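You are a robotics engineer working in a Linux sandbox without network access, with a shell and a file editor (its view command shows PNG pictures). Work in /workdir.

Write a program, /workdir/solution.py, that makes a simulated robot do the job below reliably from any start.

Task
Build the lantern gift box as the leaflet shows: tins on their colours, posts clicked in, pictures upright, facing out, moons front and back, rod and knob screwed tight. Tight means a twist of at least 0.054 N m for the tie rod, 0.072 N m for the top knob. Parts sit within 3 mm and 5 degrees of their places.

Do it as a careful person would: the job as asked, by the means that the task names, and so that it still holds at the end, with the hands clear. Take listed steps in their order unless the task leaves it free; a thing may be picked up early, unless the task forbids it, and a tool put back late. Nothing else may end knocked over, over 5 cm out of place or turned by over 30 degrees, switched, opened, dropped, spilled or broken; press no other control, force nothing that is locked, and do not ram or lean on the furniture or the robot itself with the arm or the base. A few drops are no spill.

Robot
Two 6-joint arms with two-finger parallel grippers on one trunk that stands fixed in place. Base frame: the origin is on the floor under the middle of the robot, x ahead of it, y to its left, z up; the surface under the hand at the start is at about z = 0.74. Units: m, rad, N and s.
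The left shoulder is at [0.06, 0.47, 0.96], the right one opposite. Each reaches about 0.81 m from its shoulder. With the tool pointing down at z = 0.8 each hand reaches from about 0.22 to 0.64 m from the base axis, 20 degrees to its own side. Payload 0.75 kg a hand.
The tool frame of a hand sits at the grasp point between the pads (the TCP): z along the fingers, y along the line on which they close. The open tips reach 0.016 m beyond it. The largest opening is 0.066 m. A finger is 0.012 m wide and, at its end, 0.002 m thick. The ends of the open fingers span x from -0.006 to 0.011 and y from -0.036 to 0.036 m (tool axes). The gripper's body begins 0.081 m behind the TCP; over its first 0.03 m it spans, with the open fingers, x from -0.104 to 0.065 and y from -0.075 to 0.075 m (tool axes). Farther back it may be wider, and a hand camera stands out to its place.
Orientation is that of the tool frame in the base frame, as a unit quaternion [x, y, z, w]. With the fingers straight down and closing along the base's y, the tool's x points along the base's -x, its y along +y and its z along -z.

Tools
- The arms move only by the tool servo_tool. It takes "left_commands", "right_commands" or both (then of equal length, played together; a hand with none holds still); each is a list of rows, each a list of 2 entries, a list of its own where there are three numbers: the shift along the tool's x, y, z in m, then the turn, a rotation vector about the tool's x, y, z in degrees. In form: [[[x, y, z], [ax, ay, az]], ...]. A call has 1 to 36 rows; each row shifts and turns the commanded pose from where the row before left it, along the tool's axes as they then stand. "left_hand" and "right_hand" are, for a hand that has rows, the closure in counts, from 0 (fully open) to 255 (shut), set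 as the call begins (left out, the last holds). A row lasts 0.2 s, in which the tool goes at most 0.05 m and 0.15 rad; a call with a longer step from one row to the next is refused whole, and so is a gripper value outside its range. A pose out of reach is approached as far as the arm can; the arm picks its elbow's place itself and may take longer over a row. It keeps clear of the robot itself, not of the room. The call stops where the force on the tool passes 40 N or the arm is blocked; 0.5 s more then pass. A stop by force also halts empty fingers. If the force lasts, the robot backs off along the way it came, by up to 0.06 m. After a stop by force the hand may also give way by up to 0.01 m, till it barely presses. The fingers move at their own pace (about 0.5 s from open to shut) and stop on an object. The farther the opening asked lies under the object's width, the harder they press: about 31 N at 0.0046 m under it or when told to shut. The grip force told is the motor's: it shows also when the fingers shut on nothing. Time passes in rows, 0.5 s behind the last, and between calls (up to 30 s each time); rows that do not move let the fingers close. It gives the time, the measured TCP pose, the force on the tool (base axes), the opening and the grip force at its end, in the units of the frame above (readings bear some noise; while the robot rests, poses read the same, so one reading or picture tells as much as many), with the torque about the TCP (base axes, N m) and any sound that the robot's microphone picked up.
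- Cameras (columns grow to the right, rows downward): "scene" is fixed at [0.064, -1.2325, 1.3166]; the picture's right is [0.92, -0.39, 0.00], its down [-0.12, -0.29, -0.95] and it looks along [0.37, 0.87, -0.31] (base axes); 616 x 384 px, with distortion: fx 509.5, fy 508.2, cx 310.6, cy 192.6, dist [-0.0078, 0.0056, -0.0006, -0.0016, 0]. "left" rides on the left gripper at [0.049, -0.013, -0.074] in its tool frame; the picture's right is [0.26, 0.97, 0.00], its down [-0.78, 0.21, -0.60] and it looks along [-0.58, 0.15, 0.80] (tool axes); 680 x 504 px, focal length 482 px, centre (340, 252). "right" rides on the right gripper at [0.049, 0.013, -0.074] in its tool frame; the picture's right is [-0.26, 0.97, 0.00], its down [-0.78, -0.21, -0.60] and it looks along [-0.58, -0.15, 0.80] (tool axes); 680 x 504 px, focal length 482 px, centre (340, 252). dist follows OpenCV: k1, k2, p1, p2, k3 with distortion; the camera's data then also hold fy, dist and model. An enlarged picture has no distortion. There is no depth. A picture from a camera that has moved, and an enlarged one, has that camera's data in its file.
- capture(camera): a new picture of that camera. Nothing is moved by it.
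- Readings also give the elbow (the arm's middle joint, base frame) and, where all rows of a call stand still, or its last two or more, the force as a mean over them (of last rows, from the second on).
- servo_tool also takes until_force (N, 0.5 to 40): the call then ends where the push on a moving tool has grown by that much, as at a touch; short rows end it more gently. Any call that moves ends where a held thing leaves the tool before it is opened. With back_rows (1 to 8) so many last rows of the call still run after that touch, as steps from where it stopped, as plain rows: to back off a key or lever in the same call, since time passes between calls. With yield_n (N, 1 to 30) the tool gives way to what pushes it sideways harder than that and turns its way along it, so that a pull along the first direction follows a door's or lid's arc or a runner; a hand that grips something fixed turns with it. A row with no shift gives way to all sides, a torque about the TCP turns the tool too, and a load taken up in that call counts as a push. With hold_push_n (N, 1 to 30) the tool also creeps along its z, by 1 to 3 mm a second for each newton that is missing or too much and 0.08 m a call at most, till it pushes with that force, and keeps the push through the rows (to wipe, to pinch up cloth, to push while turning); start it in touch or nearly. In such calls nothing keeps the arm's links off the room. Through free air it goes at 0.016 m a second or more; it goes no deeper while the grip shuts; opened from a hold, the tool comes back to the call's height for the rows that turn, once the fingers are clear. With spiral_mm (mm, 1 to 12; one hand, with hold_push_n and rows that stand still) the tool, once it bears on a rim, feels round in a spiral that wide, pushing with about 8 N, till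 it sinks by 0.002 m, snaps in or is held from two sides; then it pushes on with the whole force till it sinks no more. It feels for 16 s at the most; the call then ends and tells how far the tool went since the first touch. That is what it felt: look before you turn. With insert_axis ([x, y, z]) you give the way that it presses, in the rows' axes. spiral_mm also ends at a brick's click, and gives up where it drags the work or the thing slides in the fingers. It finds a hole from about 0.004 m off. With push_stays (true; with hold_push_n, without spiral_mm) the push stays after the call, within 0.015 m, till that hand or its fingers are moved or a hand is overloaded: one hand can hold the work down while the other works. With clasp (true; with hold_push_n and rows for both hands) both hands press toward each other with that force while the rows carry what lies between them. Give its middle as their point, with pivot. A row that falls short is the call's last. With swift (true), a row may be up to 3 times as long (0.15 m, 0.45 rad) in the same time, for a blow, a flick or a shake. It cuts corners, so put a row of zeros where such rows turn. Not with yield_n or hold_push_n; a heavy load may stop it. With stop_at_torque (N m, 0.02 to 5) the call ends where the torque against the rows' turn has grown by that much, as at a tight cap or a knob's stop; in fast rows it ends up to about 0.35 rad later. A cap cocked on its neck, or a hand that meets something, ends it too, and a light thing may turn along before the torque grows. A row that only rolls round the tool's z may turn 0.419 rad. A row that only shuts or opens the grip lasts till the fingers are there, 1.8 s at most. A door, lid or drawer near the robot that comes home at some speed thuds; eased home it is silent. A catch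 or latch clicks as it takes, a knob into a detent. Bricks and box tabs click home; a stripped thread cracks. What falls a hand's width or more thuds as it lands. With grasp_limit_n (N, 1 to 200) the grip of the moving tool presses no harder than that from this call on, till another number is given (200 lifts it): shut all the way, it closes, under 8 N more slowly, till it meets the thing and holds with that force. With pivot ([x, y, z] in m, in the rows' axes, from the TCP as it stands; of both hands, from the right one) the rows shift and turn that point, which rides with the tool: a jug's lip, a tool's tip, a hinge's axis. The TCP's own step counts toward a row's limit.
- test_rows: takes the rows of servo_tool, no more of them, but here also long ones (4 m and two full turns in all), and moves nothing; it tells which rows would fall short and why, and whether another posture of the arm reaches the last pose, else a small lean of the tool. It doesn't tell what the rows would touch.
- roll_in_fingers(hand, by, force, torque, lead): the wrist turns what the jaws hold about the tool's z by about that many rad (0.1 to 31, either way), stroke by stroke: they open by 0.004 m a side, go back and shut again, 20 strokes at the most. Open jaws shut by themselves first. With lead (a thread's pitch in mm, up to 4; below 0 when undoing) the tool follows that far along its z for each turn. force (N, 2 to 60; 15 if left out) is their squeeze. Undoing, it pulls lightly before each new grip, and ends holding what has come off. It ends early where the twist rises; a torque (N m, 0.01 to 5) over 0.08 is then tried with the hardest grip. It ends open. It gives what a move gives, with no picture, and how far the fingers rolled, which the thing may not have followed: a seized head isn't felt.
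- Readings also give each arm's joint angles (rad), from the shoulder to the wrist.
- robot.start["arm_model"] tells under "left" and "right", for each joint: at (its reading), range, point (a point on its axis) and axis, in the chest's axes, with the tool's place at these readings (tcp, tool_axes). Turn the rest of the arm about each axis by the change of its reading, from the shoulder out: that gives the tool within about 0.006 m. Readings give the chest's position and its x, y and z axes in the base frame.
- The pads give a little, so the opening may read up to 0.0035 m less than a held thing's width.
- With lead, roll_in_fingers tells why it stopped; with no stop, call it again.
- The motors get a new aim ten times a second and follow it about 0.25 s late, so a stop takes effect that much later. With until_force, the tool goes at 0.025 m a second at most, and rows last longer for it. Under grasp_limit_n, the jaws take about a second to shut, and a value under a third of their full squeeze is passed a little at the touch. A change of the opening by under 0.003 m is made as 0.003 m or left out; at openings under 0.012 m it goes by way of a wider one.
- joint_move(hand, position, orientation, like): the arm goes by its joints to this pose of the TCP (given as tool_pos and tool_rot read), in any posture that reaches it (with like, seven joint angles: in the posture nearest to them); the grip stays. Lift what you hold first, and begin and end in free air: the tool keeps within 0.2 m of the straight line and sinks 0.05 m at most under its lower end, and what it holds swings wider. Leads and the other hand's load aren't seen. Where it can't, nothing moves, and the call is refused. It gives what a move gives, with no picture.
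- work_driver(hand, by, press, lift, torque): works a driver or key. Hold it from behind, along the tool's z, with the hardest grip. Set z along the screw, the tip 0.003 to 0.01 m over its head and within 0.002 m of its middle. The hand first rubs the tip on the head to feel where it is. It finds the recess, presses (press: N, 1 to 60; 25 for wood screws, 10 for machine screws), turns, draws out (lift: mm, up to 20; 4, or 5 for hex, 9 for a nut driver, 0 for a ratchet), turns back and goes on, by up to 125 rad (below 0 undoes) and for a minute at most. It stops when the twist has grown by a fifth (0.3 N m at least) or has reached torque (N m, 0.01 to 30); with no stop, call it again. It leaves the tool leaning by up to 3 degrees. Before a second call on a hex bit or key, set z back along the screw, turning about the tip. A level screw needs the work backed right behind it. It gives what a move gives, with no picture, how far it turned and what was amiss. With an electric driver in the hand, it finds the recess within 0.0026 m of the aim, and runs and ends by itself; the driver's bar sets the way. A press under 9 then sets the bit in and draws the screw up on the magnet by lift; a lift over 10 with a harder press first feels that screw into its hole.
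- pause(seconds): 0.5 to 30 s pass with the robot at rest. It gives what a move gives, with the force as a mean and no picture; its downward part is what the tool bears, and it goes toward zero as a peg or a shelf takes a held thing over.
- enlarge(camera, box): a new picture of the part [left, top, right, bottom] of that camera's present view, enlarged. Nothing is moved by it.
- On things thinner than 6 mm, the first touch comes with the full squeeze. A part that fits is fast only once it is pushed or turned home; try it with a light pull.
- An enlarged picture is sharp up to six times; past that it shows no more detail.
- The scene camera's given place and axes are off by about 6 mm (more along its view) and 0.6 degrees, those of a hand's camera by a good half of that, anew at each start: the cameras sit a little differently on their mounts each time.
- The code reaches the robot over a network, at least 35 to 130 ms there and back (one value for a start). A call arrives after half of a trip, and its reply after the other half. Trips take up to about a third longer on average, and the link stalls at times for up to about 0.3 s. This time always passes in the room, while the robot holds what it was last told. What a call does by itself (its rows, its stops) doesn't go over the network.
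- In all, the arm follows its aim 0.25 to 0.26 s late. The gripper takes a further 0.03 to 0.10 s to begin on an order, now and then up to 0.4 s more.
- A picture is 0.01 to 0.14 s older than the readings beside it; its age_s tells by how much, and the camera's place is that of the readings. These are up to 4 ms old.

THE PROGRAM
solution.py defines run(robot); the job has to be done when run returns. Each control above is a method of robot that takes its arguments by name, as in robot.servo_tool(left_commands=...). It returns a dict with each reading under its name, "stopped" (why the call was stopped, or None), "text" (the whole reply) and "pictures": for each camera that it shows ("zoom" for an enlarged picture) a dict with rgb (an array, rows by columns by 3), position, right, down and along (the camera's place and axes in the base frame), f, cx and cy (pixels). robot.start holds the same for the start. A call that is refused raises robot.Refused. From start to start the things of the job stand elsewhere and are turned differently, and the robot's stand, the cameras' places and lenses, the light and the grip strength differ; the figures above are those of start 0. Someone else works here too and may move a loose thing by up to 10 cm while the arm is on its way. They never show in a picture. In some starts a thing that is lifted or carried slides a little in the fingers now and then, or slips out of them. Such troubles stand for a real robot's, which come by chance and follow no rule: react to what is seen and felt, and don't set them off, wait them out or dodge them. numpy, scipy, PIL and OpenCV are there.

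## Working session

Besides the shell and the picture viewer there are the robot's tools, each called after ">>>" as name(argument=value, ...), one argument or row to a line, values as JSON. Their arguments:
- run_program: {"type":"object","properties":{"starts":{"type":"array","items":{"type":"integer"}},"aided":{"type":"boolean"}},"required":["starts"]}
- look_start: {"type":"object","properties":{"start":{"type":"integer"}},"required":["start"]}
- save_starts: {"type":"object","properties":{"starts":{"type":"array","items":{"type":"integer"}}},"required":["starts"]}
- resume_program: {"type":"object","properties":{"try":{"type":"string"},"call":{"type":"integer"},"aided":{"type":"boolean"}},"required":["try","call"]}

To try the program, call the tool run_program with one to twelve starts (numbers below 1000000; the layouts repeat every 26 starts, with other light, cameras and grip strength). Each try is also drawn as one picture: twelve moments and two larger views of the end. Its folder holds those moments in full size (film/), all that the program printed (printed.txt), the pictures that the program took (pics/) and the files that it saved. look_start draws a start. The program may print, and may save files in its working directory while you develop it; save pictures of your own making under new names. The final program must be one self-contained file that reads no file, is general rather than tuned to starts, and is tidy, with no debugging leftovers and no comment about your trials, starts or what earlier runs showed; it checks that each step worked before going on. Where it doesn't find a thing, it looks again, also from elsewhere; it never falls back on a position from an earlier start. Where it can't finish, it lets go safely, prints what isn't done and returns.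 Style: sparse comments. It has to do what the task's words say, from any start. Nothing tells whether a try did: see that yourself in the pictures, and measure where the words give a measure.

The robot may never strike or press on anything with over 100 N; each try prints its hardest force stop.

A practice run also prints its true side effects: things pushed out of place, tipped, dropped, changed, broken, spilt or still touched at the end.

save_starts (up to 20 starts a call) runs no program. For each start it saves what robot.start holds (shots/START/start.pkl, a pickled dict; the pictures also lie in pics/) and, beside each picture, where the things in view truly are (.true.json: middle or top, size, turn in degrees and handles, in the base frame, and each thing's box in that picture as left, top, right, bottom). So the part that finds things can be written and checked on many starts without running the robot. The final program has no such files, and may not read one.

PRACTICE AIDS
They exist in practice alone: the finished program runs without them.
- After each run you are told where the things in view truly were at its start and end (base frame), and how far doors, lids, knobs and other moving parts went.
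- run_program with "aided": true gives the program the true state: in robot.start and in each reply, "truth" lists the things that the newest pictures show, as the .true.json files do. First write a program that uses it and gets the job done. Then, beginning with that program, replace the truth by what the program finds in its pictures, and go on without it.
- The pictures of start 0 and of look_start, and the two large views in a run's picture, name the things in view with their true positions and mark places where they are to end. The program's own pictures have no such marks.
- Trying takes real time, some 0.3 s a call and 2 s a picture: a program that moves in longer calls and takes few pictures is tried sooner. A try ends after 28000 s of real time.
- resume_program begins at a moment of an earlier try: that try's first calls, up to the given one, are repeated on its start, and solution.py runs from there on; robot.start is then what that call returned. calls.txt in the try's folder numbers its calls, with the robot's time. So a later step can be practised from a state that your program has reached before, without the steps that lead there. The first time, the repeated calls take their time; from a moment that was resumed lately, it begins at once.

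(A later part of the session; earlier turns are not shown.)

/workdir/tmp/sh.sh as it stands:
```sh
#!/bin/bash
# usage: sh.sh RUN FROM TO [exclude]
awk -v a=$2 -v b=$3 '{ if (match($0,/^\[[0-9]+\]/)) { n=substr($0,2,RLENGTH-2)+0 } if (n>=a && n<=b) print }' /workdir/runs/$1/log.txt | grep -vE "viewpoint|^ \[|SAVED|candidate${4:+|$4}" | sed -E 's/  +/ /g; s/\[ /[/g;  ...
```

>>> run_program(
  starts=[0,1,2,3,6,7,9,12,22,24,27,28],
  aided=true,
)

```text
start 0: the program ran to its end; ended at 1217 s after 578 calls; force stops 1, the hardest at 40 N; side effects: none; picture: runs/060_start0/film.png
truly, at the start (base frame, m): lantern base middle [0.548, -0.011, 0.76], turned -102.0 degrees; tea tin middle [0.447, 0.213, 0.799], turned -90.0 degrees; tea tin middle [0.447, 0.349, 0.799], turned -90.0 degrees; tea tin middle [0.447, 0.145, 0.799], turned -90.0 degrees; tea tin middle [0.447, 0.281, 0.799], turned -90.0 degrees; moon panel middle [0.602, 0.316, 0.815], turned -90.0 degrees; blossom panel middle [0.602, 0.18, 0.815], turned -90.0 degrees; moon panel middle [0.665, 0.316, 0.815], turned -90.0 degrees; blossom panel middle [0.665, 0.18, 0.815], turned -90.0 degrees; large roof middle [0.635, -0.305, 0.775], turned -91.0 degrees; small roof middle [0.428, -0.205, 0.766], turned 127.0 degrees; corner post middle [0.522, 0.3, 0.825], turned -90.0 degrees; corner post middle [0.522, 0.248, 0.825], turned -90.0 degrees; corner post middle [0.522, 0.196, 0.825], turned -90.0 degrees; corner post middle [0.522, 0.144, 0.825], turned -90.0 degrees; tie rod middle [0.522, 0.352, 0.852], turned -90.0 degrees
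truly, at the end (base frame, m): lantern base middle [0.282, 0.001, 0.76], turned -90.0 degrees; tea tin middle [0.254, 0.03, 0.8], turned 124.0 degrees; tea tin middle [0.253, -0.029, 0.8], turned 110.0 degrees; tea tin middle [0.487, 0.067, 0.782], turned 100.0 degrees; tea tin middle [0.31, 0.03, 0.8], turned -89.0 degrees; moon panel middle [0.602, 0.316, 0.815], turned -90.0 degrees; blossom panel middle [0.602, 0.18, 0.815], turned -90.0 degrees; moon panel middle [0.665, 0.316, 0.815], turned -90.0 degrees; blossom panel middle [0.665, 0.18, 0.815], turned -90.0 degrees; large roof middle [0.635, -0.305, 0.775], turned -91.0 degrees; small roof middle [0.428, -0.205, 0.766], turned 127.0 degrees; corner post middle [0.522, 0.3, 0.825], turned -90.0 degrees; corner post middle [0.309, 0.289, 0.812], turned -29.0 degrees; corner post middle [0.215, 0.067, 0.83], turned -89.0 degrees; corner post middle [0.347, 0.068, 0.83], turned 91.0 degrees; tie rod middle [0.522, 0.352, 0.852], turned -90.0 degrees
the white tin no way to take the tin
post 3 no way to take the post

start 1: the program ran to its end; ended at 4759 s after 2081 calls; force stops 1, the hardest at 40 N; side effects: none; picture: runs/060_start1/film.png
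truly, at the start (base frame, m): lantern base middle [0.52, -0.028, 0.76], turned -99.0 degrees; tea tin middle [0.462, 0.219, 0.799], turned -88.0 degrees; tea tin middle [0.457, 0.355, 0.799], turned -88.0 degrees; tea tin middle [0.465, 0.151, 0.799], turned -88.0 degrees; tea tin middle [0.46, 0.287, 0.799], turned -88.0 degrees; moon panel middle [0.613, 0.327, 0.815], turned -88.0 degrees; blossom panel middle [0.619, 0.192, 0.815], turned -88.0 degrees; moon panel middle [0.676, 0.33, 0.815], turned -88.0 degrees; blossom panel middle [0.681, 0.194, 0.815], turned -88.0 degrees; large roof middle [0.624, -0.258, 0.775], turned -91.0 degrees; small roof middle [0.454, -0.204, 0.766], turned -7.0 degrees; corner post middle [0.534, 0.308, 0.825], turned -88.0 degrees; corner post middle [0.536, 0.256, 0.825], turned -88.0 degrees; corner post middle [0.538, 0.204, 0.825], turned -88.0 degrees; corner post middle [0.54, 0.152, 0.825], turned -88.0 degrees; tie rod middle [0.532, 0.36, 0.852], turned -88.0 degrees
truly, at the end (base frame, m): lantern base middle [0.279, 0.001, 0.76], turned -91.0 degrees; tea tin middle [0.256, 0.042, 0.804], turned -117.0 degrees; tea tin middle [0.25, -0.027, 0.8], turned -131.0 degrees; tea tin middle [0.466, 0.151, 0.799], turned -88.0 degrees; tea tin middle [0.461, 0.287, 0.799], turned -88.0 degrees; moon panel middle [0.613, 0.327, 0.815], turned -88.0 degrees; blossom panel middle [0.619, 0.192, 0.815], turned -88.0 degrees; moon panel middle [0.676, 0.33, 0.815], turned -88.0 degrees; blossom panel middle [0.682, 0.194, 0.815], turned -88.0 degrees; large roof middle [0.624, -0.258, 0.775], turned -91.0 degrees; small roof middle [0.454, -0.204, 0.766], turned -7.0 degrees; corner post middle [0.212, -0.064, 0.83],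 turned 90.0 degrees; corner post middle [0.344, -0.066, 0.83], turned -91.0 degrees; corner post middle [0.214, 0.068, 0.83], turned -90.0 degrees; corner post middle [0.346, 0.066, 0.83], turned -90.0 degrees; tie rod middle [0.279, 0.001, 0.879], turned -77.0 degrees
the green tin the tin is nowhere to be seen
the purple tin the tin isn't where it was
the white tin no way to take the tin

start 2: the program ran to its end; ended at 1128 s after 610 calls; force stops 9, the hardest at 54 N; side effects: none; picture: runs/060_start2/film.png
truly, at the start (base frame, m): lantern base middle [0.49, -0.017, 0.76], turned 10.0 degrees; tea tin middle [0.464, 0.228, 0.799], turned -85.0 degrees; tea tin middle [0.452, 0.364, 0.799], turned -85.0 degrees; tea tin middle [0.471, 0.161, 0.799], turned -85.0 degrees; tea tin middle [0.458, 0.296, 0.799], turned -85.0 degrees; moon panel middle [0.609, 0.345, 0.815], turned -85.0 degrees; blossom panel middle [0.622, 0.209, 0.815], turned -85.0 degrees; moon panel middle [0.672, 0.351, 0.815], turned -85.0 degrees; blossom panel middle [0.684, 0.215, 0.815], turned -85.0 degrees; large roof middle [0.64, -0.245, 0.775], turned -90.0 degrees; small roof middle [0.448, -0.253, 0.766], turned 6.0 degrees; corner post middle [0.531, 0.321, 0.825], turned -85.0 degrees; corner post middle [0.536, 0.269, 0.825], turned -85.0 degrees; corner post middle [0.541, 0.218, 0.825], turned -85.0 degrees; corner post middle [0.546, 0.166, 0.825], turned -85.0 degrees; tie rod middle [0.526, 0.373, 0.852], turned -85.0 degrees
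truly, at the end (base frame, m): lantern base middle [0.271, 0.005, 0.76], turned -5.0 degrees; tea tin middle [0.24, -0.022, 0.8], turned -50.0 degrees; tea tin middle [0.299, -0.027, 0.8], turned 8.0 degrees; tea tin middle [0.303, 0.032, 0.8], turned 130.0 degrees; tea tin middle [0.245, 0.037, 0.8], turned -143.0 degrees; moon panel middle [0.609, 0.345, 0.815], turned -85.0 degrees; blossom panel middle [0.622, 0.209, 0.815], turned -85.0 degrees; moon panel middle [0.672, 0.351, 0.815], turned -85.0 degrees; blossom panel middle [0.685, 0.215, 0.815], turned -85.0 degrees; large roof middle [0.64, -0.245, 0.775], turned -90.0 degrees; small roof middle [0.448, -0.253, 0.766], turned 6.0 degrees; corner post middle [0.531, 0.321, 0.825], turned -85.0 degrees; corner post middle [0.536, 0.269, 0.825], turned -85.0 degrees; corner post middle [0.21, 0.078, 0.844], turned 175.0 degrees; corner post middle [0.343, 0.065, 0.83], turned -95.0 degrees; tie rod middle [0.526, 0.373, 0.852], turned -85.0 degrees
post 2 a post doesn't click

start 3: the program ran to its end; ended at 5512 s after 2324 calls; force stops 0; side effects: none; picture: runs/060_start3/film.png
truly, at the start (base frame, m): lantern base middle [0.481, -0.016, 0.76], turned 88.0 degrees; tea tin middle [0.452, 0.211, 0.799], turned -90.0 degrees; tea tin middle [0.453, 0.347, 0.799], turned -90.0 degrees; tea tin middle [0.452, 0.143, 0.799], turned -90.0 degrees; tea tin middle [0.452, 0.279, 0.799], turned -90.0 degrees; moon panel middle [0.608, 0.312, 0.815], turned -90.0 degrees; blossom panel middle [0.607, 0.176, 0.815], turned -90.0 degrees; moon panel middle [0.67, 0.312, 0.815], turned -90.0 degrees; blossom panel middle [0.67, 0.176, 0.815], turned -90.0 degrees; large roof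 middle [0.63, -0.24, 0.775], turned -89.0 degrees; small roof middle [0.459, -0.202, 0.766], turned -89.0 degrees; corner post middle [0.527, 0.297, 0.825], turned -90.0 degrees; corner post middle [0.527, 0.245, 0.825], turned -90.0 degrees; corner post middle [0.527, 0.193, 0.825], turned -90.0 degrees; corner post middle [0.527, 0.141, 0.825], turned -90.0 degrees; tie rod middle [0.528, 0.349, 0.852], turned -90.0 degrees
truly, at the end (base frame, m): lantern base middle [0.288, 0.001, 0.76], turned 90.0 degrees; tea tin middle [0.465, 0.219, 0.799], turned -88.0 degrees; tea tin middle [0.218, 0.333, 0.76], turned 112.0 degrees; tea tin middle [0.457, 0.151, 0.799], turned -95.0 degrees; moon panel middle [0.628, 0.304, 0.815], turned -96.0 degrees; blossom panel middle [0.615, 0.171, 0.815], turned -96.0 degrees; moon panel middle [0.688, 0.3, 0.815], turned -96.0 degrees; blossom panel middle [0.67, 0.165, 0.815], turned -96.0 degrees; large roof middle [0.63, -0.24, 0.775], turned -89.0 degrees; small roof middle [0.459, -0.202, 0.766], turned -89.0 degrees; corner post middle [0.187, 0.014, 0.749], turned -3.0 degrees; corner post middle [0.354, -0.066, 0.83], turned 178.0 degrees; corner post middle [0.223, 0.068, 0.83], turned 89.0 degrees; corner post middle [0.355, 0.066, 0.83], turned -91.0 degrees; tie rod middle [0.552, 0.349, 0.852], turned -95.0 degrees; top knob middle [0.469, -0.369, 0.754], turned -158.0 degrees
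the orange tin the tin is nowhere to be seen
the green tin the tin isn't where it was
the purple tin the tin is nowhere to be seen
the white tin no way to take the tin
post 4 no way to take the post

start 6: the program ran to its end; ended at 1959 s after 949 calls; force stops 0; side effects: lb rod is still touched; picture: runs/060_start6/film.png
truly, at the start (base frame, m): lantern base middle [0.529, -0.109, 0.76], turned -172.0 degrees; tea tin middle [0.462, 0.115, 0.799], turned -87.0 degrees; tea tin middle [0.456, 0.251, 0.799], turned -87.0 degrees; tea tin middle [0.465, 0.048, 0.799], turned -87.0 degrees; tea tin middle [0.459, 0.183, 0.799], turned -87.0 degrees; moon panel middle [0.612, 0.224, 0.815], turned -87.0 degrees; blossom panel middle [0.618, 0.089, 0.815], turned -87.0 degrees; moon panel middle [0.675, 0.227, 0.815], turned -87.0 degrees; blossom panel middle [0.681, 0.091, 0.815], turned -87.0 degrees; large roof middle [0.64, -0.345, 0.775], turned -90.0 degrees; small roof middle [0.438, -0.314, 0.766], turned 117.0 degrees; corner post middle [0.533, 0.205, 0.825], turned -87.0 degrees; corner post middle [0.535, 0.153, 0.825], turned -87.0 degrees; corner post middle [0.538, 0.101, 0.825], turned -87.0 degrees; corner post middle [0.54, 0.049, 0.825], turned -87.0 degrees; tie rod middle [0.531, 0.257, 0.852], turned -87.0 degrees
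truly, at the end (base frame, m): lantern base middle [0.281, 0.001, 0.76], turned 179.0 degrees; tea tin middle [0.311, 0.029, 0.8], turned -40.0 degrees; tea tin middle [0.252, 0.03, 0.8], turned 100.0 degrees; tea tin middle [0.252, -0.028, 0.8], turned -44.0 degrees; tea tin middle [0.31, -0.029, 0.8], turned 57.0 degrees; moon panel middle [0.612, 0.224, 0.815], turned -87.0 degrees; blossom panel middle [0.618, 0.089, 0.815], turned -87.0 degrees; moon panel middle [0.675, 0.227, 0.815], turned -87.0 degrees; blossom panel middle [0.681, 0.091, 0.815], turned -87.0 degrees; large roof middle [0.64, -0.345, 0.775], turned -90.0 degrees; small roof middle [0.438, -0.314, 0.766], turned 117.0 degrees; corner post middle [0.214, -0.064, 0.83], turned 90.0 degrees; corner post middle [0.346, -0.066, 0.83], turned -91.0 degrees; corner post middle [0.216, 0.068, 0.83], turned 179.0 degrees; corner post middle [0.348, 0.066, 0.83], turned 178.0 degrees; tie rod middle [0.209, -0.004, 0.823], turned -81.0 degrees
the tie rod the rod is nowhere to be seen

start 7: the program ran to its end; ended at 2321 s after 1080 calls; force stops 1, the hardest at 49 N; side effects: none; picture: runs/060_start7/film.png
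truly, at the start (base frame, m): lantern base middle [0.556, -0.121, 0.76], turned -3.0 degrees; tea tin middle [0.451, 0.116, 0.799], turned -87.0 degrees; tea tin middle [0.444, 0.252, 0.799], turned -87.0 degrees; tea tin middle [0.454, 0.048, 0.799], turned -87.0 degrees; tea tin middle [0.447, 0.184, 0.799], turned -87.0 degrees; moon panel middle [0.601, 0.225, 0.815], turned -87.0 degrees; blossom panel middle [0.607, 0.089, 0.815], turned -87.0 degrees; moon panel middle [0.663, 0.228, 0.815], turned -87.0 degrees; blossom panel middle [0.67, 0.092, 0.815], turned -87.0 degrees; large roof middle [0.624, -0.365, 0.775], turned -84.0 degrees; small roof middle [0.451, -0.34, 0.766], turned -84.0 degrees; corner post middle [0.521, 0.205, 0.825], turned -87.0 degrees; corner post middle [0.524, 0.153, 0.825], turned -87.0 degrees; corner post middle [0.526, 0.101, 0.825], turned -87.0 degrees; corner post middle [0.529, 0.049, 0.825], turned -87.0 degrees; tie rod middle [0.519, 0.257, 0.852], turned -87.0 degrees
truly, at the end (base frame, m): lantern base middle [0.282, -0.002, 0.76], turned -1.0 degrees; tea tin middle [0.253, -0.031, 0.8], turned 174.0 degrees; tea tin middle [0.444, 0.251, 0.799], turned -83.0 degrees; tea tin middle [0.313, 0.026, 0.8], turned -11.0 degrees; tea tin middle [0.254, 0.028, 0.8], turned -91.0 degrees; moon panel middle [0.601, 0.225, 0.815], turned -87.0 degrees; blossom panel middle [0.607, 0.089, 0.815], turned -87.0 degrees; moon panel middle [0.664, 0.228, 0.815], turned -87.0 degrees; blossom panel middle [0.67, 0.092, 0.815], turned -87.0 degrees; large roof middle [0.624, -0.365, 0.775], turned -84.0 degrees; small roof middle [0.451, -0.34, 0.766], turned -84.0 degrees; corner post middle [0.521, 0.205, 0.825], turned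 -87.0 degrees; corner post middle [0.524, 0.153, 0.825], turned -87.0 degrees; corner post middle [0.526, 0.101, 0.825], turned -87.0 degrees; corner post middle [0.53, 0.049, 0.825], turned -87.0 degrees; tie rod middle [0.519, 0.257, 0.852], turned -87.0 degrees
the orange tin the tin isn't where it was
post 1 the post isn't where it was

start 9: the program ran to its end; ended at 2686 s after 1142 calls; force stops 0; side effects: lb rod is still touched; picture: runs/060_start9/film.png
truly, at the start (base frame, m): lantern base middle [0.516, -0.007, 0.76], turned -91.0 degrees; tea tin middle [0.441, 0.211, 0.799], turned -92.0 degrees; tea tin middle [0.445, 0.347, 0.799], turned -92.0 degrees; tea tin middle [0.44, 0.143, 0.799], turned -92.0 degrees; tea tin middle [0.443, 0.279, 0.799], turned -92.0 degrees; moon panel middle [0.599, 0.309, 0.815], turned -92.0 degrees; blossom panel middle [0.595, 0.173, 0.815], turned -92.0 degrees; moon panel middle [0.662, 0.307, 0.815], turned -92.0 degrees; blossom panel middle [0.658, 0.171, 0.815], turned -92.0 degrees; large roof middle [0.637, -0.246, 0.775], turned -91.0 degrees; small roof middle [0.422, -0.196, 0.766], turned -167.0 degrees; corner post middle [0.519, 0.295, 0.825], turned -92.0 degrees; corner post middle [0.517, 0.243, 0.825], turned -92.0 degrees; corner post middle [0.516, 0.191, 0.825], turned -92.0 degrees; corner post middle [0.514, 0.139, 0.825], turned -92.0 degrees; tie rod middle [0.52, 0.347, 0.852], turned -92.0 degrees
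truly, at the end (base frame, m): lantern base middle [0.286, 0.0, 0.76], turned -91.0 degrees; tea tin middle [0.258, 0.03, 0.8], turned -91.0 degrees; tea tin middle [0.257, -0.029, 0.8], turned -22.0 degrees; tea tin middle [0.314, -0.029, 0.8], turned -136.0 degrees; tea tin middle [0.316, 0.029, 0.8], turned 134.0 degrees; moon panel middle [0.6, 0.309, 0.815], turned -92.0 degrees; blossom panel middle [0.596, 0.173, 0.815], turned -91.0 degrees; moon panel middle [0.664, 0.307, 0.815], turned -91.0 degrees; blossom panel middle [0.661, 0.171, 0.815], turned -91.0 degrees; large roof middle [0.637, -0.246, 0.775], turned -91.0 degrees; small roof middle [0.422, -0.196, 0.766], turned -167.0 degrees; corner post middle [0.219, -0.065, 0.83], turned 89.0 degrees; corner post middle [0.351, -0.067, 0.83], turned 89.0 degrees; corner post middle [0.221, 0.067, 0.83], turned -89.0 degrees; corner post middle [0.353, 0.065, 0.83], turned -91.0 degrees; tie rod middle [0.211, -0.012, 0.822], turned -75.0 degrees
the tie rod the rod is nowhere to be seen

start 12: the program ran to its end; ended at 5909 s after 2567 calls; force stops 0; side effects: lb rod is still touched; picture: runs/060_start12/film.png
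truly, at the start (base frame, m): lantern base middle [0.492, -0.101, 0.76], turned -102.0 degrees; tea tin middle [0.468, 0.124, 0.799], turned -87.0 degrees; tea tin middle [0.462, 0.26, 0.799], turned -87.0 degrees; tea tin middle [0.471, 0.056, 0.799], turned -87.0 degrees; tea tin middle [0.465, 0.192, 0.799], turned -87.0 degrees; moon panel middle [0.619, 0.232, 0.815], turned -87.0 degrees; blossom panel middle [0.625, 0.097, 0.815], turned -87.0 degrees; moon panel middle [0.681, 0.235, 0.815], turned -87.0 degrees; blossom panel middle [0.687, 0.099, 0.815], turned -87.0 degrees; large roof middle [0.593, -0.395, 0.775], turned 89.0 degrees; small roof middle [0.426, -0.298, 0.766], turned 99.0 degrees; corner post middle [0.539, 0.213, 0.825], turned -87.0 degrees; corner post middle [0.542, 0.161, 0.825], turned -87.0 degrees; corner post middle [0.544, 0.109, 0.825], turned -87.0 degrees; corner post middle [0.546, 0.057, 0.825], turned -87.0 degrees; tie rod middle [0.537, 0.265, 0.852], turned -87.0 degrees
truly, at the end (base frame, m): lantern base middle [0.279, 0.001, 0.76], turned -89.0 degrees; tea tin middle [0.25, 0.03, 0.8], turned 75.0 degrees; tea tin middle [0.251, -0.029, 0.8], turned -103.0 degrees; tea tin middle [0.309, -0.027, 0.8], turned -132.0 degrees; tea tin middle [0.307, 0.032, 0.8], turned -81.0 degrees; moon panel middle [0.619, 0.232, 0.815], turned -87.0 degrees; blossom panel middle [0.629, 0.097, 0.815], turned -87.0 degrees; moon panel middle [0.682, 0.235, 0.815], turned -87.0 degrees; blossom panel middle [0.688, 0.099, 0.815], turned -87.0 degrees; large roof middle [0.593, -0.395, 0.775], turned 89.0 degrees; small roof middle [0.426, -0.298, 0.766], turned 99.0 degrees; corner post middle [0.214, -0.066, 0.83], turned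 92.0 degrees; corner post middle [0.346, -0.063, 0.83], turned -179.0 degrees; corner post middle [0.211, 0.066, 0.83], turned 1.0 degrees; corner post middle [0.343, 0.068, 0.83], turned -180.0 degrees; tie rod middle [0.207, 0.002, 0.824], turned -99.0 degrees
the white tin the tin is nowhere to be seen
the tie rod the rod is nowhere to be seen

start 22: the program ran to its end; ended at 2065 s after 992 calls; force stops 0; side effects: none; picture: runs/060_start22/film.png
truly, at the start (base frame, m): lantern base middle [0.572, -0.053, 0.76], turned -93.0 degrees; tea tin middle [0.472, 0.164, 0.799], turned -90.0 degrees; tea tin middle [0.473, 0.3, 0.799], turned -90.0 degrees; tea tin middle [0.471, 0.096, 0.799], turned -90.0 degrees; tea tin middle [0.472, 0.232, 0.799], turned -90.0 degrees; moon panel middle [0.628, 0.265, 0.815], turned -90.0 degrees; blossom panel middle [0.627, 0.129, 0.815], turned -90.0 degrees; moon panel middle [0.69, 0.265, 0.815], turned -90.0 degrees; blossom panel middle [0.69, 0.129, 0.815], turned -90.0 degrees; large roof middle [0.622, -0.364, 0.775], turned -12.0 degrees; small roof middle [0.431, -0.3, 0.766], turned -97.0 degrees; corner post middle [0.548, 0.25, 0.825], turned -90.0 degrees; corner post middle [0.547, 0.198, 0.825], turned -90.0 degrees; corner post middle [0.547, 0.146, 0.825], turned -90.0 degrees; corner post middle [0.546, 0.094, 0.825], turned -90.0 degrees; tie rod middle [0.548, 0.302, 0.852], turned -90.0 degrees
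truly, at the end (base frame, m): lantern base middle [0.28, 0.003, 0.76], turned -90.0 degrees; tea tin middle [0.252, 0.031, 0.8], turned 172.0 degrees; tea tin middle [0.474, 0.301, 0.799], turned -91.0 degrees; tea tin middle [0.309, -0.027, 0.8], turned 106.0 degrees; tea tin middle [0.309, 0.032, 0.8], turned -36.0 degrees; moon panel middle [0.628, 0.265, 0.815], turned -90.0 degrees; blossom panel middle [0.627, 0.129, 0.815], turned -90.0 degrees; moon panel middle [0.691, 0.265, 0.815], turned -90.0 degrees; blossom panel middle [0.69, 0.129, 0.815], turned -90.0 degrees; large roof middle [0.622, -0.364, 0.775], turned -12.0 degrees; small roof middle [0.431, -0.3, 0.766], turned -97.0 degrees; corner post middle [0.547, 0.249, 0.825], turned -90.0 degrees; corner post middle [0.346, -0.063, 0.83], turned -180.0 degrees; corner post middle [0.214, 0.069, 0.83], turned -91.0 degrees; corner post middle [0.346, 0.069, 0.83], turned 179.0 degrees; tie rod middle [0.548, 0.302, 0.852], turned -90.0 degrees
the orange tin the tin isn't where it was
post 4 no way to take the post

start 24: the program ran to its end; ended at 1099 s after 544 calls; force stops 0; side effects: none; picture: runs/060_start24/film.png
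truly, at the start (base frame, m): lantern base middle [0.518, -0.015, 0.76], turned -179.0 degrees; tea tin middle [0.457, 0.209, 0.799], turned -84.0 degrees; tea tin middle [0.443, 0.344, 0.799], turned -84.0 degrees; tea tin middle [0.464, 0.142, 0.799], turned -84.0 degrees; tea tin middle [0.45, 0.277, 0.799], turned -84.0 degrees; moon panel middle [0.601, 0.326, 0.815], turned -84.0 degrees; blossom panel middle [0.615, 0.191, 0.815], turned -84.0 degrees; moon panel middle [0.664, 0.333, 0.815], turned -84.0 degrees; blossom panel middle [0.677, 0.197, 0.815], turned -84.0 degrees; large roof middle [0.627, -0.274, 0.775], turned -95.0 degrees; small roof middle [0.438, -0.198, 0.766], turned -141.0 degrees; corner post middle [0.523, 0.302, 0.825], turned -84.0 degrees; corner post middle [0.528, 0.251, 0.825], turned -84.0 degrees; corner post middle [0.534, 0.199, 0.825], turned -84.0 degrees; corner post middle [0.539, 0.147, 0.825], turned -84.0 degrees; tie rod middle [0.518, 0.354, 0.852], turned -84.0 degrees
truly, at the end (base frame, m): lantern base middle [0.278, -0.001, 0.76], turned 179.0 degrees; tea tin middle [0.308, 0.027, 0.8], turned -90.0 degrees; tea tin middle [0.25, 0.029, 0.8], turned -28.0 degrees; tea tin middle [0.249, -0.03, 0.8], turned 78.0 degrees; tea tin middle [0.307, -0.031, 0.8], turned -123.0 degrees; moon panel middle [0.601, 0.326, 0.815], turned -84.0 degrees; blossom panel middle [0.615, 0.191, 0.815], turned -84.0 degrees; moon panel middle [0.664, 0.333, 0.815], turned -84.0 degrees; blossom panel middle [0.677, 0.197, 0.815], turned -84.0 degrees; large roof middle [0.627, -0.274, 0.775], turned -95.0 degrees; small roof middle [0.438, -0.198, 0.766], turned -141.0 degrees; corner post middle [0.523, 0.302, 0.825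], turned -84.0 degrees; corner post middle [0.528, 0.251, 0.825], turned -84.0 degrees; corner post middle [0.534, 0.199, 0.825], turned -84.0 degrees; corner post middle [0.539, 0.148, 0.825], turned -84.0 degrees; tie rod middle [0.518, 0.354, 0.852], turned -84.0 degrees
post 1 no way to take the post

start 27: the program ran to its end; ended at 2062 s after 993 calls; force stops 0; side effects: none; picture: runs/060_start27/film.png
truly, at the start (base frame, m): lantern base middle [0.52, -0.028, 0.76], turned -99.0 degrees; tea tin middle [0.462, 0.219, 0.799], turned -88.0 degrees; tea tin middle [0.457, 0.355, 0.799], turned -88.0 degrees; tea tin middle [0.465, 0.151, 0.799], turned -88.0 degrees; tea tin middle [0.46, 0.287, 0.799], turned -88.0 degrees; moon panel middle [0.613, 0.327, 0.815], turned -88.0 degrees; blossom panel middle [0.619, 0.192, 0.815], turned -88.0 degrees; moon panel middle [0.676, 0.33, 0.815], turned -88.0 degrees; blossom panel middle [0.681, 0.194, 0.815], turned -88.0 degrees; large roof middle [0.624, -0.258, 0.775], turned -91.0 degrees; small roof middle [0.454, -0.204, 0.766], turned -7.0 degrees; corner post middle [0.534, 0.308, 0.825], turned -88.0 degrees; corner post middle [0.536, 0.256, 0.825], turned -88.0 degrees; corner post middle [0.538, 0.204, 0.825], turned -88.0 degrees; corner post middle [0.54, 0.152, 0.825], turned -88.0 degrees; tie rod middle [0.532, 0.36, 0.852], turned -88.0 degrees
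truly, at the end (base frame, m): lantern base middle [0.281, 0.001, 0.76], turned -92.0 degrees; tea tin middle [0.463, 0.22, 0.799], turned -79.0 degrees; tea tin middle [0.251, -0.027, 0.8], turned -93.0 degrees; tea tin middle [0.309, -0.029, 0.8], turned -13.0 degrees; tea tin middle [0.311, 0.03, 0.8], turned -92.0 degrees; moon panel middle [0.613, 0.327, 0.815], turned -88.0 degrees; blossom panel middle [0.619, 0.192, 0.815], turned -88.0 degrees; moon panel middle [0.676, 0.33, 0.815], turned -88.0 degrees; blossom panel middle [0.682, 0.194, 0.815], turned -88.0 degrees; large roof middle [0.624, -0.258, 0.775], turned -91.0 degrees; small roof middle [0.454, -0.204, 0.766], turned -7.0 degrees; corner post middle [0.534, 0.308, 0.825], turned -89.0 degrees; corner post middle [0.345, -0.067, 0.83], turned 178.0 degrees; corner post middle [0.217, 0.069, 0.83], turned 178.0 degrees; corner post middle [0.349, 0.065, 0.83], turned 88.0 degrees; tie rod middle [0.532, 0.36, 0.852], turned -88.0 degrees
the green tin the tin isn't where it was
post 4 no way to take the post

start 28: the program ran to its end; ended at 3490 s after 1557 calls; force stops 0; side effects: none; picture: runs/060_start28/film.png
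truly, at the start (base frame, m): lantern base middle [0.49, -0.017, 0.76], turned 10.0 degrees; tea tin middle [0.464, 0.228, 0.799], turned -85.0 degrees; tea tin middle [0.452, 0.364, 0.799], turned -85.0 degrees; tea tin middle [0.471, 0.161, 0.799], turned -85.0 degrees; tea tin middle [0.458, 0.296, 0.799], turned -85.0 degrees; moon panel middle [0.609, 0.345, 0.815], turned -85.0 degrees; blossom panel middle [0.622, 0.209, 0.815], turned -85.0 degrees; moon panel middle [0.672, 0.351, 0.815], turned -85.0 degrees; blossom panel middle [0.684, 0.215, 0.815], turned -85.0 degrees; large roof middle [0.64, -0.245, 0.775], turned -90.0 degrees; small roof middle [0.448, -0.253, 0.766], turned 6.0 degrees; corner post middle [0.531, 0.321, 0.825], turned -85.0 degrees; corner post middle [0.536, 0.269, 0.825], turned -85.0 degrees; corner post middle [0.541, 0.218, 0.825], turned -85.0 degrees; corner post middle [0.546, 0.166, 0.825], turned -85.0 degrees; tie rod middle [0.526, 0.373, 0.852], turned -85.0 degrees
truly, at the end (base frame, m): lantern base middle [0.276, 0.0, 0.76], turned 0.0 degrees; tea tin middle [0.246, -0.028, 0.8], turned 103.0 degrees; tea tin middle [0.305, -0.028, 0.8], turned 152.0 degrees; tea tin middle [0.3, 0.021, 0.804], turned 151.0 degrees; tea tin middle [0.247, 0.03, 0.8], turned -134.0 degrees; moon panel middle [0.609, 0.345, 0.815], turned -85.0 degrees; blossom panel middle [0.622, 0.209, 0.815], turned -85.0 degrees; moon panel middle [0.672, 0.351, 0.815], turned -85.0 degrees; blossom panel middle [0.685, 0.215, 0.815], turned -85.0 degrees; large roof middle [0.64, -0.245, 0.775], turned -90.0 degrees; small roof middle [0.448, -0.253, 0.766], turned 6.0 degrees; corner post middle [0.531, 0.321, 0.825], turned -85.0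 degrees; corner post middle [0.536, 0.269, 0.825], turned -85.0 degrees; corner post middle [0.19, 0.146, 0.764], turned -169.0 degrees; corner post middle [0.342, 0.067, 0.83], turned -90.0 degrees; tie rod middle [0.526, 0.373, 0.852], turned -85.0 degrees
the white tin the tin is nowhere to be seen
post 2 no way to take the post
```

```bash
cd /workdir; for s in 0 1 2 3 6 7 9 12 22 24 27 28; do echo "== $s"; grep -hE "OUTCOME" runs/060_start$s/log.txt | cut -c1-110; done
```

```text
== 0
[154] OUTCOME the orange tin way ok 97
[248] OUTCOME the green tin lift ok 94
[328] OUTCOME the white tin end no way to take the tin 53
[460] OUTCOME post 1 way ok 127
[573] OUTCOME post 3 end no way to take the post 70
== 1
[488] OUTCOME the orange tin lift ok 427
[1185] OUTCOME the green tin end the tin is nowhere to be seen 697
[1662] OUTCOME the purple tin lift the tin isn't where it was 472
[1751] OUTCOME the white tin lift no way to take the tin 84
[1843] OUTCOME post 2 way ok 62
== 2
[156] OUTCOME the orange tin way ok 91
[219] OUTCOME the green tin lift ok 63
[298] OUTCOME the purple tin lift ok 79
[603] OUTCOME post 2 way a post doesn't click 254
== 3
[718] OUTCOME the orange tin lift the tin is nowhere to be seen 656
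[1196] OUTCOME the green tin lift the tin isn't where it was 473
[1885] OUTCOME the purple tin way the tin is nowhere to be seen 684
[1908] OUTCOME the white tin way no way to take the tin 18
[2117] OUTCOME post 2 way ok 177
[2276] OUTCOME post 3 lift ok 159
[2319] OUTCOME post 4 end no way to take the post 43
== 6
[152] OUTCOME the orange tin lift ok 87
[451] OUTCOME the green tin lift ok 299
[521] OUTCOME the purple tin way ok 70
[625] OUTCOME post 2 way ok 56
[944] OUTCOME the tie rod end the rod is nowhere to be seen 249
== 7
[638] OUTCOME the orange tin way the tin isn't where it was 577
[793] OUTCOME the green tin end ok 150
[943] OUTCOME the white tin lift ok 124
[1074] OUTCOME post 1 lift the post isn't where it was 131
== 9
[177] OUTCOME the orange tin way ok 89
[297] OUTCOME the purple tin way ok 92
[449] OUTCOME post 2 lift ok 94
[572] OUTCOME post 4 way ok 95
[1137] OUTCOME the tie rod end the rod is nowhere to be seen 565
== 12
[554] OUTCOME the orange tin lift ok 487
[638] OUTCOME the green tin lift ok 84
[711] OUTCOME the purple tin way ok 73
[1472] OUTCOME the white tin end the tin is nowhere to be seen 761
[1860] OUTCOME post 2 lift ok 343
[2562] OUTCOME the tie rod end the rod is nowhere to be seen 571
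== 22
[516] OUTCOME the orange tin lift the tin isn't where it was 432
[597] OUTCOME the green tin way ok 76
[693] OUTCOME the purple tin end ok 96
[761] OUTCOME the white tin way ok 68
[888] OUTCOME post 2 way ok 101
[987] OUTCOME post 4 lift no way to take the post 69
== 24
[304] OUTCOME the orange tin end ok 214
[395] OUTCOME the purple tin way ok 66
[476] OUTCOME the white tin lift ok 81
[539] OUTCOME post 1 lift no way to take the post 63
== 27
[550] OUTCOME the green tin lift the tin isn't where it was 463
[666] OUTCOME the white tin lift ok 85
[742] OUTCOME post 1 way ok 76
[794] OUTCOME post 2 way ok 52
[937] OUTCOME post 3 way ok 143
[988] OUTCOME post 4 lift no way to take the post 51
== 28
[279] OUTCOME the orange tin end ok 196
[715] OUTCOME the green tin way ok 436
[1318] OUTCOME the white tin end the tin is nowhere to be seen 578
[1438] OUTCOME post 1 lift ok 115
[1552] OUTCOME post 2 end no way to take the post 114
```

```bash
cd /workdir && cat > tmp/rl.sh <<'E'
#!/bin/bash
# recovery log: rl.sh RUN FROM TO [lines]
W=${W:-175} bash /workdir/tmp/sh.sh $1 $2 $3 "push|settle|watch|lean tow|study|sight| rack |snap|blobs" | sed -E "s/np.float64//g; s/\['[a-z_]+:[0-9]+', /[/; s/'//g" | head -${4:-40}
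E
bash tmp/rl.sh 060_start22 84 260 42; echo; bash tmp/rl.sh 060_start1 61 200 30
```

```text
[84] bench [278.05 2.26 742.31] 89.27
[84] STEP 4 the orange tin
[84] choose tin (-34, 7.0, 151) pick z [0.04 -0.07 -1. ] at [0. 0. 62.]
[87] confirm tin (179, 0.80) [-0.15 0.23 1.1 0.24 0.08 0. ]
[92] gripped 38.4 [-0.35 0.75 -1.4 -0.01 0.08 0.07]
[93] DROP tin lift [0.47 0.3 0.79]
[95] RETRY the tin was dropped on purpose [hold:1984, take:1975, lift:1000, follow:2660]
[106] TRUTH (False, array([0.47, 0.3 ])) tea tin [0.47, 0.30, 0.79] -91.0 err [-2.44 -2.43 31.07] axis [0. 0.01 1. ] None
[110] TRUTH (False, array([0.47, 0.3 ])) tea tin [0.47, 0.30, 0.79] -91.0 err [-2.44 -2.43 31.07] axis [0. 0.01 1. ] None
[114] TRUTH (False, array([0.47, 0.3 ])) tea tin [0.47, 0.30, 0.79] -91.0 err [-2.44 -2.43 31.07] axis [0. 0.01 1. ] None
[118] TRUTH (False, array([0.47, 0.3 ])) tea tin [0.47, 0.30, 0.79] -91.0 err [-2.44 -2.43 31.07] axis [0. 0.01 1. ] None
[122] TRUTH (False, array([0.49, 0.31])) tea tin [0.47, 0.30, 0.79] -91.0 err [-2.44 -2.43 31.07] axis [0. 0.01 1. ] None
[126] TRUTH (False, array([0.47, 0.3 ])) tea tin [0.47, 0.30, 0.79] -91.0 err [-2.44 -2.43 31.07] axis [0. 0.01 1. ] None
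[130] TRUTH (False, array([0.47, 0.33])) tea tin [0.47, 0.30, 0.79] -91.0 err [-2.44 -2.43 31.07] axis [0. 0.01 1. ] None
[134] TRUTH (False, array([0.47, 0.3 ])) tea tin [0.47, 0.30, 0.79] -91.0 err [-2.44 -2.43 31.07] axis [0. 0.01 1. ] None
[138] TRUTH (False, array([0.47, 0.3 ])) tea tin [0.47, 0.30, 0.79] -91.0 err [-2.44 -2.43 31.07] axis [0. 0.01 1. ] None
[142] TRUTH (False, array([0.47, 0.3 ])) tea tin [0.47, 0.30, 0.79] -91.0 err [-2.44 -2.43 31.07] axis [0. 0.01 1. ] None
[146] TRUTH (False, array([0.43, -0.28])) tea tin [0.47, 0.30, 0.79] -91.0 err [-2.44 -2.43 31.07] axis [0. 0.01 1. ] None
[151] TRUTH (False, array([0.43, -0.3 ])) tea tin [0.47, 0.30, 0.79] -91.0 err [-2.44 -2.43 31.07] axis [0. 0.01 1. ] None
[156] TRUTH (False, array([0.58, 0.08])) tea tin [0.47, 0.30, 0.79] -91.0 err [-2.44 -2.43 31.07] axis [0. 0.01 1. ] None
[160] TRUTH (False, array([0.47, 0.16])) tea tin [0.47, 0.30, 0.79] -91.0 err [-2.44 -2.43 31.07] axis [0. 0.01 1. ] None
[165] TRUTH (False, array([0.41, -0.3 ])) tea tin [0.47, 0.30, 0.79] -91.0 err [-2.44 -2.43 31.07] axis [0. 0.01 1. ] None
[169] TRUTH (False, array([0.41, -0.29])) tea tin [0.47, 0.30, 0.79] -91.0 err [-2.44 -2.43 31.07] axis [0. 0.01 1. ] None
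[173] TRUTH (False, array([0.59, -0.35])) tea tin [0.47, 0.30, 0.79] -91.0 err [-2.44 -2.43 31.07] axis [0. 0.01 1. ] None
[177] TRUTH (False, array([0.62, -0.37])) tea tin [0.47, 0.30, 0.79] -91.0 err [-2.44 -2.43 31.07] axis [0. 0.01 1. ] None
[177] RETRY the tin is nowhere to be seen [find_part:1651, find_loose:1673]
[187] TRUTH (False, array([0.47, 0.3 ])) tea tin [0.47, 0.30, 0.79] -91.0 err [-2.44 -2.43 31.07] axis [0. 0.01 1. ] None
[191] TRUTH (False, array([0.47, 0.3 ])) tea tin [0.47, 0.30, 0.79] -91.0 err [-2.44 -2.43 31.07] axis [0. 0.01 1. ] None
[195] TRUTH (False, array([0.48, 0.3 ])) tea tin [0.47, 0.30, 0.79] -91.0 err [-2.44 -2.43 31.07] axis [0. 0.01 1. ] None
[199] TRUTH (False, array([0.47, 0.3 ])) tea tin [0.47, 0.30, 0.79] -91.0 err [-2.44 -2.43 31.07] axis [0. 0.01 1. ] None
[203] TRUTH (False, array([0.49, 0.3 ])) tea tin [0.47, 0.30, 0.79] -91.0 err [-2.44 -2.43 31.07] axis [0. 0.01 1. ] None
[207] TRUTH (False, array([0.47, 0.3 ])) tea tin [0.47, 0.30, 0.79] -91.0 err [-2.44 -2.43 31.07] axis [0. 0.01 1. ] None
[211] TRUTH (False, array([0.48, 0.3 ])) tea tin [0.47, 0.30, 0.79] -91.0 err [-2.44 -2.43 31.07] axis [0. 0.01 1. ] None
[215] TRUTH (False, array([0.47, 0.3 ])) tea tin [0.47, 0.30, 0.79] -91.0 err [-2.44 -2.43 31.07] axis [0. 0.01 1. ] None
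[219] TRUTH (True, None) tea tin [0.47, 0.30, 0.79] -91.0 err [-13.74 2.51 26.37] axis [-0.16 0.05 0.99] None
[219] choose tin (-38, 7.0, 141) pick z [0.24 -0.1 -0.97] at [0. 0. 62.]
[222] confirm tin (44, 0.43) [-5.98 0.37 1.02 0.09 -0.01 0.1 ]
[222] RETRY the tin isnt where it was [hold:1984, take:1972, grasp:1953, confirm:1620]
[231] TRUTH (False, array([0.47, 0.3 ])) tea tin [0.47, 0.30, 0.79] -91.0 err [-13.74 2.51 26.37] axis [-0.16 0.05 0.99] None
[235] TRUTH (False, array([0.47, 0.3 ])) tea tin [0.47, 0.30, 0.79] -91.0 err [-13.74 2.51 26.37] axis [-0.16 0.05 0.99] None
[239] TRUTH (False, array([0.47, 0.3 ])) tea tin [0.47, 0.30, 0.79] -91.0 err [-13.74 2.51 26.37] axis [-0.16 0.05 0.99] None
[243] TRUTH (False, array([0.47, 0.3 ])) tea tin [0.47, 0.30, 0.79] -91.0 err [-13.74 2.51 26.37] axis [-0.16 0.05 0.99] None

[61] bench [278.59 0.43 742.24] 89.34
[61] STEP 4 the orange tin
[61] choose tin (-33, 7.0, 148) pick z [0.05 -0.07 -1. ] at [0. 0. 62.]
[64] confirm tin (170, 0.77) [0.03 -0.17 0.35 -0.07 -0. 0. ]
[70] gripped 38.5 [0.01 -0.31 0.1 0.15 0.03 0.09]
[71] DROP tin lift [0.45 0.36 0.77]
[73] RETRY the tin was dropped on purpose [hold:1984, take:1975, lift:1000, follow:2660]
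[84] TRUTH (False, array([0.45, 0.36])) tea tin [0.45, 0.35, 0.79] -88.0 err [-6.64 2.85 12.26] axis [0.01 0. 1. ] None
[88] TRUTH (False, array([0.45, 0.36])) tea tin [0.45, 0.35, 0.79] -88.0 err [-6.64 2.85 12.26] axis [0.01 0. 1. ] None
[92] TRUTH (False, array([0.45, 0.35])) tea tin [0.45, 0.35, 0.79] -88.0 err [-6.64 2.85 12.26] axis [0.01 0. 1. ] None
[96] TRUTH (False, array([0.45, 0.36])) tea tin [0.45, 0.35, 0.79] -88.0 err [-6.64 2.85 12.26] axis [0.01 0. 1. ] None
[100] TRUTH (False, array([0.45, 0.36])) tea tin [0.45, 0.35, 0.79] -88.0 err [-6.64 2.85 12.26] axis [0.01 0. 1. ] None
[104] TRUTH (False, array([0.45, 0.36])) tea tin [0.45, 0.35, 0.79] -88.0 err [-6.64 2.85 12.26] axis [0.01 0. 1. ] None
[108] TRUTH (False, array([0.47, 0.36])) tea tin [0.45, 0.35, 0.79] -88.0 err [-6.64 2.85 12.26] axis [0.01 0. 1. ] None
[112] TRUTH (False, array([0.45, 0.36])) tea tin [0.45, 0.35, 0.79] -88.0 err [-6.64 2.85 12.26] axis [0.01 0. 1. ] None
[116] TRUTH (False, array([0.43, 0.35])) tea tin [0.45, 0.35, 0.79] -88.0 err [-6.64 2.85 12.26] axis [0.01 0. 1. ] None
[120] TRUTH (False, array([0.46, 0.36])) tea tin [0.45, 0.35, 0.79] -88.0 err [-6.64 2.85 12.26] axis [0.01 0. 1. ] None
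[124] TRUTH (False, array([0.45, -0.17])) tea tin [0.45, 0.35, 0.79] -88.0 err [-6.64 2.85 12.26] axis [0.01 0. 1. ] None
[129] TRUTH (False, array([0.6 , -0.25])) tea tin [0.45, 0.35, 0.79] -88.0 err [-6.64 2.85 12.26] axis [0.01 0. 1. ] None
[134] TRUTH (False, array([0.58, 0.1 ])) tea tin [0.45, 0.35, 0.79] -88.0 err [-6.64 2.85 12.26] axis [0.01 0. 1. ] None
[138] TRUTH (False, array([0.46, -0.18])) tea tin [0.45, 0.35, 0.79] -88.0 err [-6.64 2.85 12.26] axis [0.01 0. 1. ] None
[143] TRUTH (False, array([0.41, -0.2 ])) tea tin [0.45, 0.35, 0.79] -88.0 err [-6.64 2.85 12.26] axis [0.01 0. 1. ] None
[147] TRUTH (False, array([0.45, -0.22])) tea tin [0.45, 0.35, 0.79] -88.0 err [-6.64 2.85 12.26] axis [0.01 0. 1. ] None
[151] TRUTH (False, array([0.6 , -0.25])) tea tin [0.45, 0.35, 0.79] -88.0 err [-6.64 2.85 12.26] axis [0.01 0. 1. ] None
[155] TRUTH (False, array([0.6 , -0.26])) tea tin [0.45, 0.35, 0.79] -88.0 err [-6.64 2.85 12.26] axis [0.01 0. 1. ] None
[155] RETRY the tin is nowhere to be seen [find_part:1651, find_loose:1673]
[165] TRUTH (False, array([0.46, 0.36])) tea tin [0.45, 0.35, 0.79] -88.0 err [-6.64 2.85 12.26] axis [0.01 0. 1. ] None
[169] TRUTH (False, array([0.45, 0.36])) tea tin [0.45, 0.35, 0.79] -88.0 err [-6.64 2.85 12.26] axis [0.01 0. 1. ] None
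[173] TRUTH (False, array([0.46, 0.35])) tea tin [0.45, 0.35, 0.79] -88.0 err [-6.64 2.85 12.26] axis [0.01 0. 1. ] None
[177] TRUTH (False, array([0.45, 0.36])) tea tin [0.45, 0.35, 0.79] -88.0 err [-6.64 2.85 12.26] axis [0.01 0. 1. ] None
```

```bash
cd /workdir && ls && wc -l src/*.py && cat build.py && ls runs | tail -20
```

```text
build.py
dev
pics
runs
shots
solution.py
src
start0
tmp
   131 src/a_geom.py
   480 src/b_vision.py
   151 src/c_parts.py
   351 src/d_arm.py
   318 src/e_cell.py
   325 src/f_find.py
   665 src/g_job.py
    78 src/h_run.py
  2499 total
import sys,glob,re
final='final' in sys.argv
parts=[open(f).read().rstrip('\n')+'\n' for f in sorted(glob.glob('src/*.py'))]
s='\n\n'.join(parts)
if final:
    s=''.join(l for l in s.splitlines(True) if not l.rstrip().endswith('#dbg'))
else:
    s+='\n\n'+open('dev/dbg.py').read()
    for f in sys.argv[1:]: s+='\n\n'+open(f).read()
open('solution.py','w').write(s)
compile(s,'solution.py','exec')
056_start122
056_start123
056_start124
056_start125
056_start126
057_start120
058_start120
059_start125
060_start0
060_start1
060_start12
060_start2
060_start22
060_start24
060_start27
060_start28
060_start3
060_start6
060_start7
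060_start9
```

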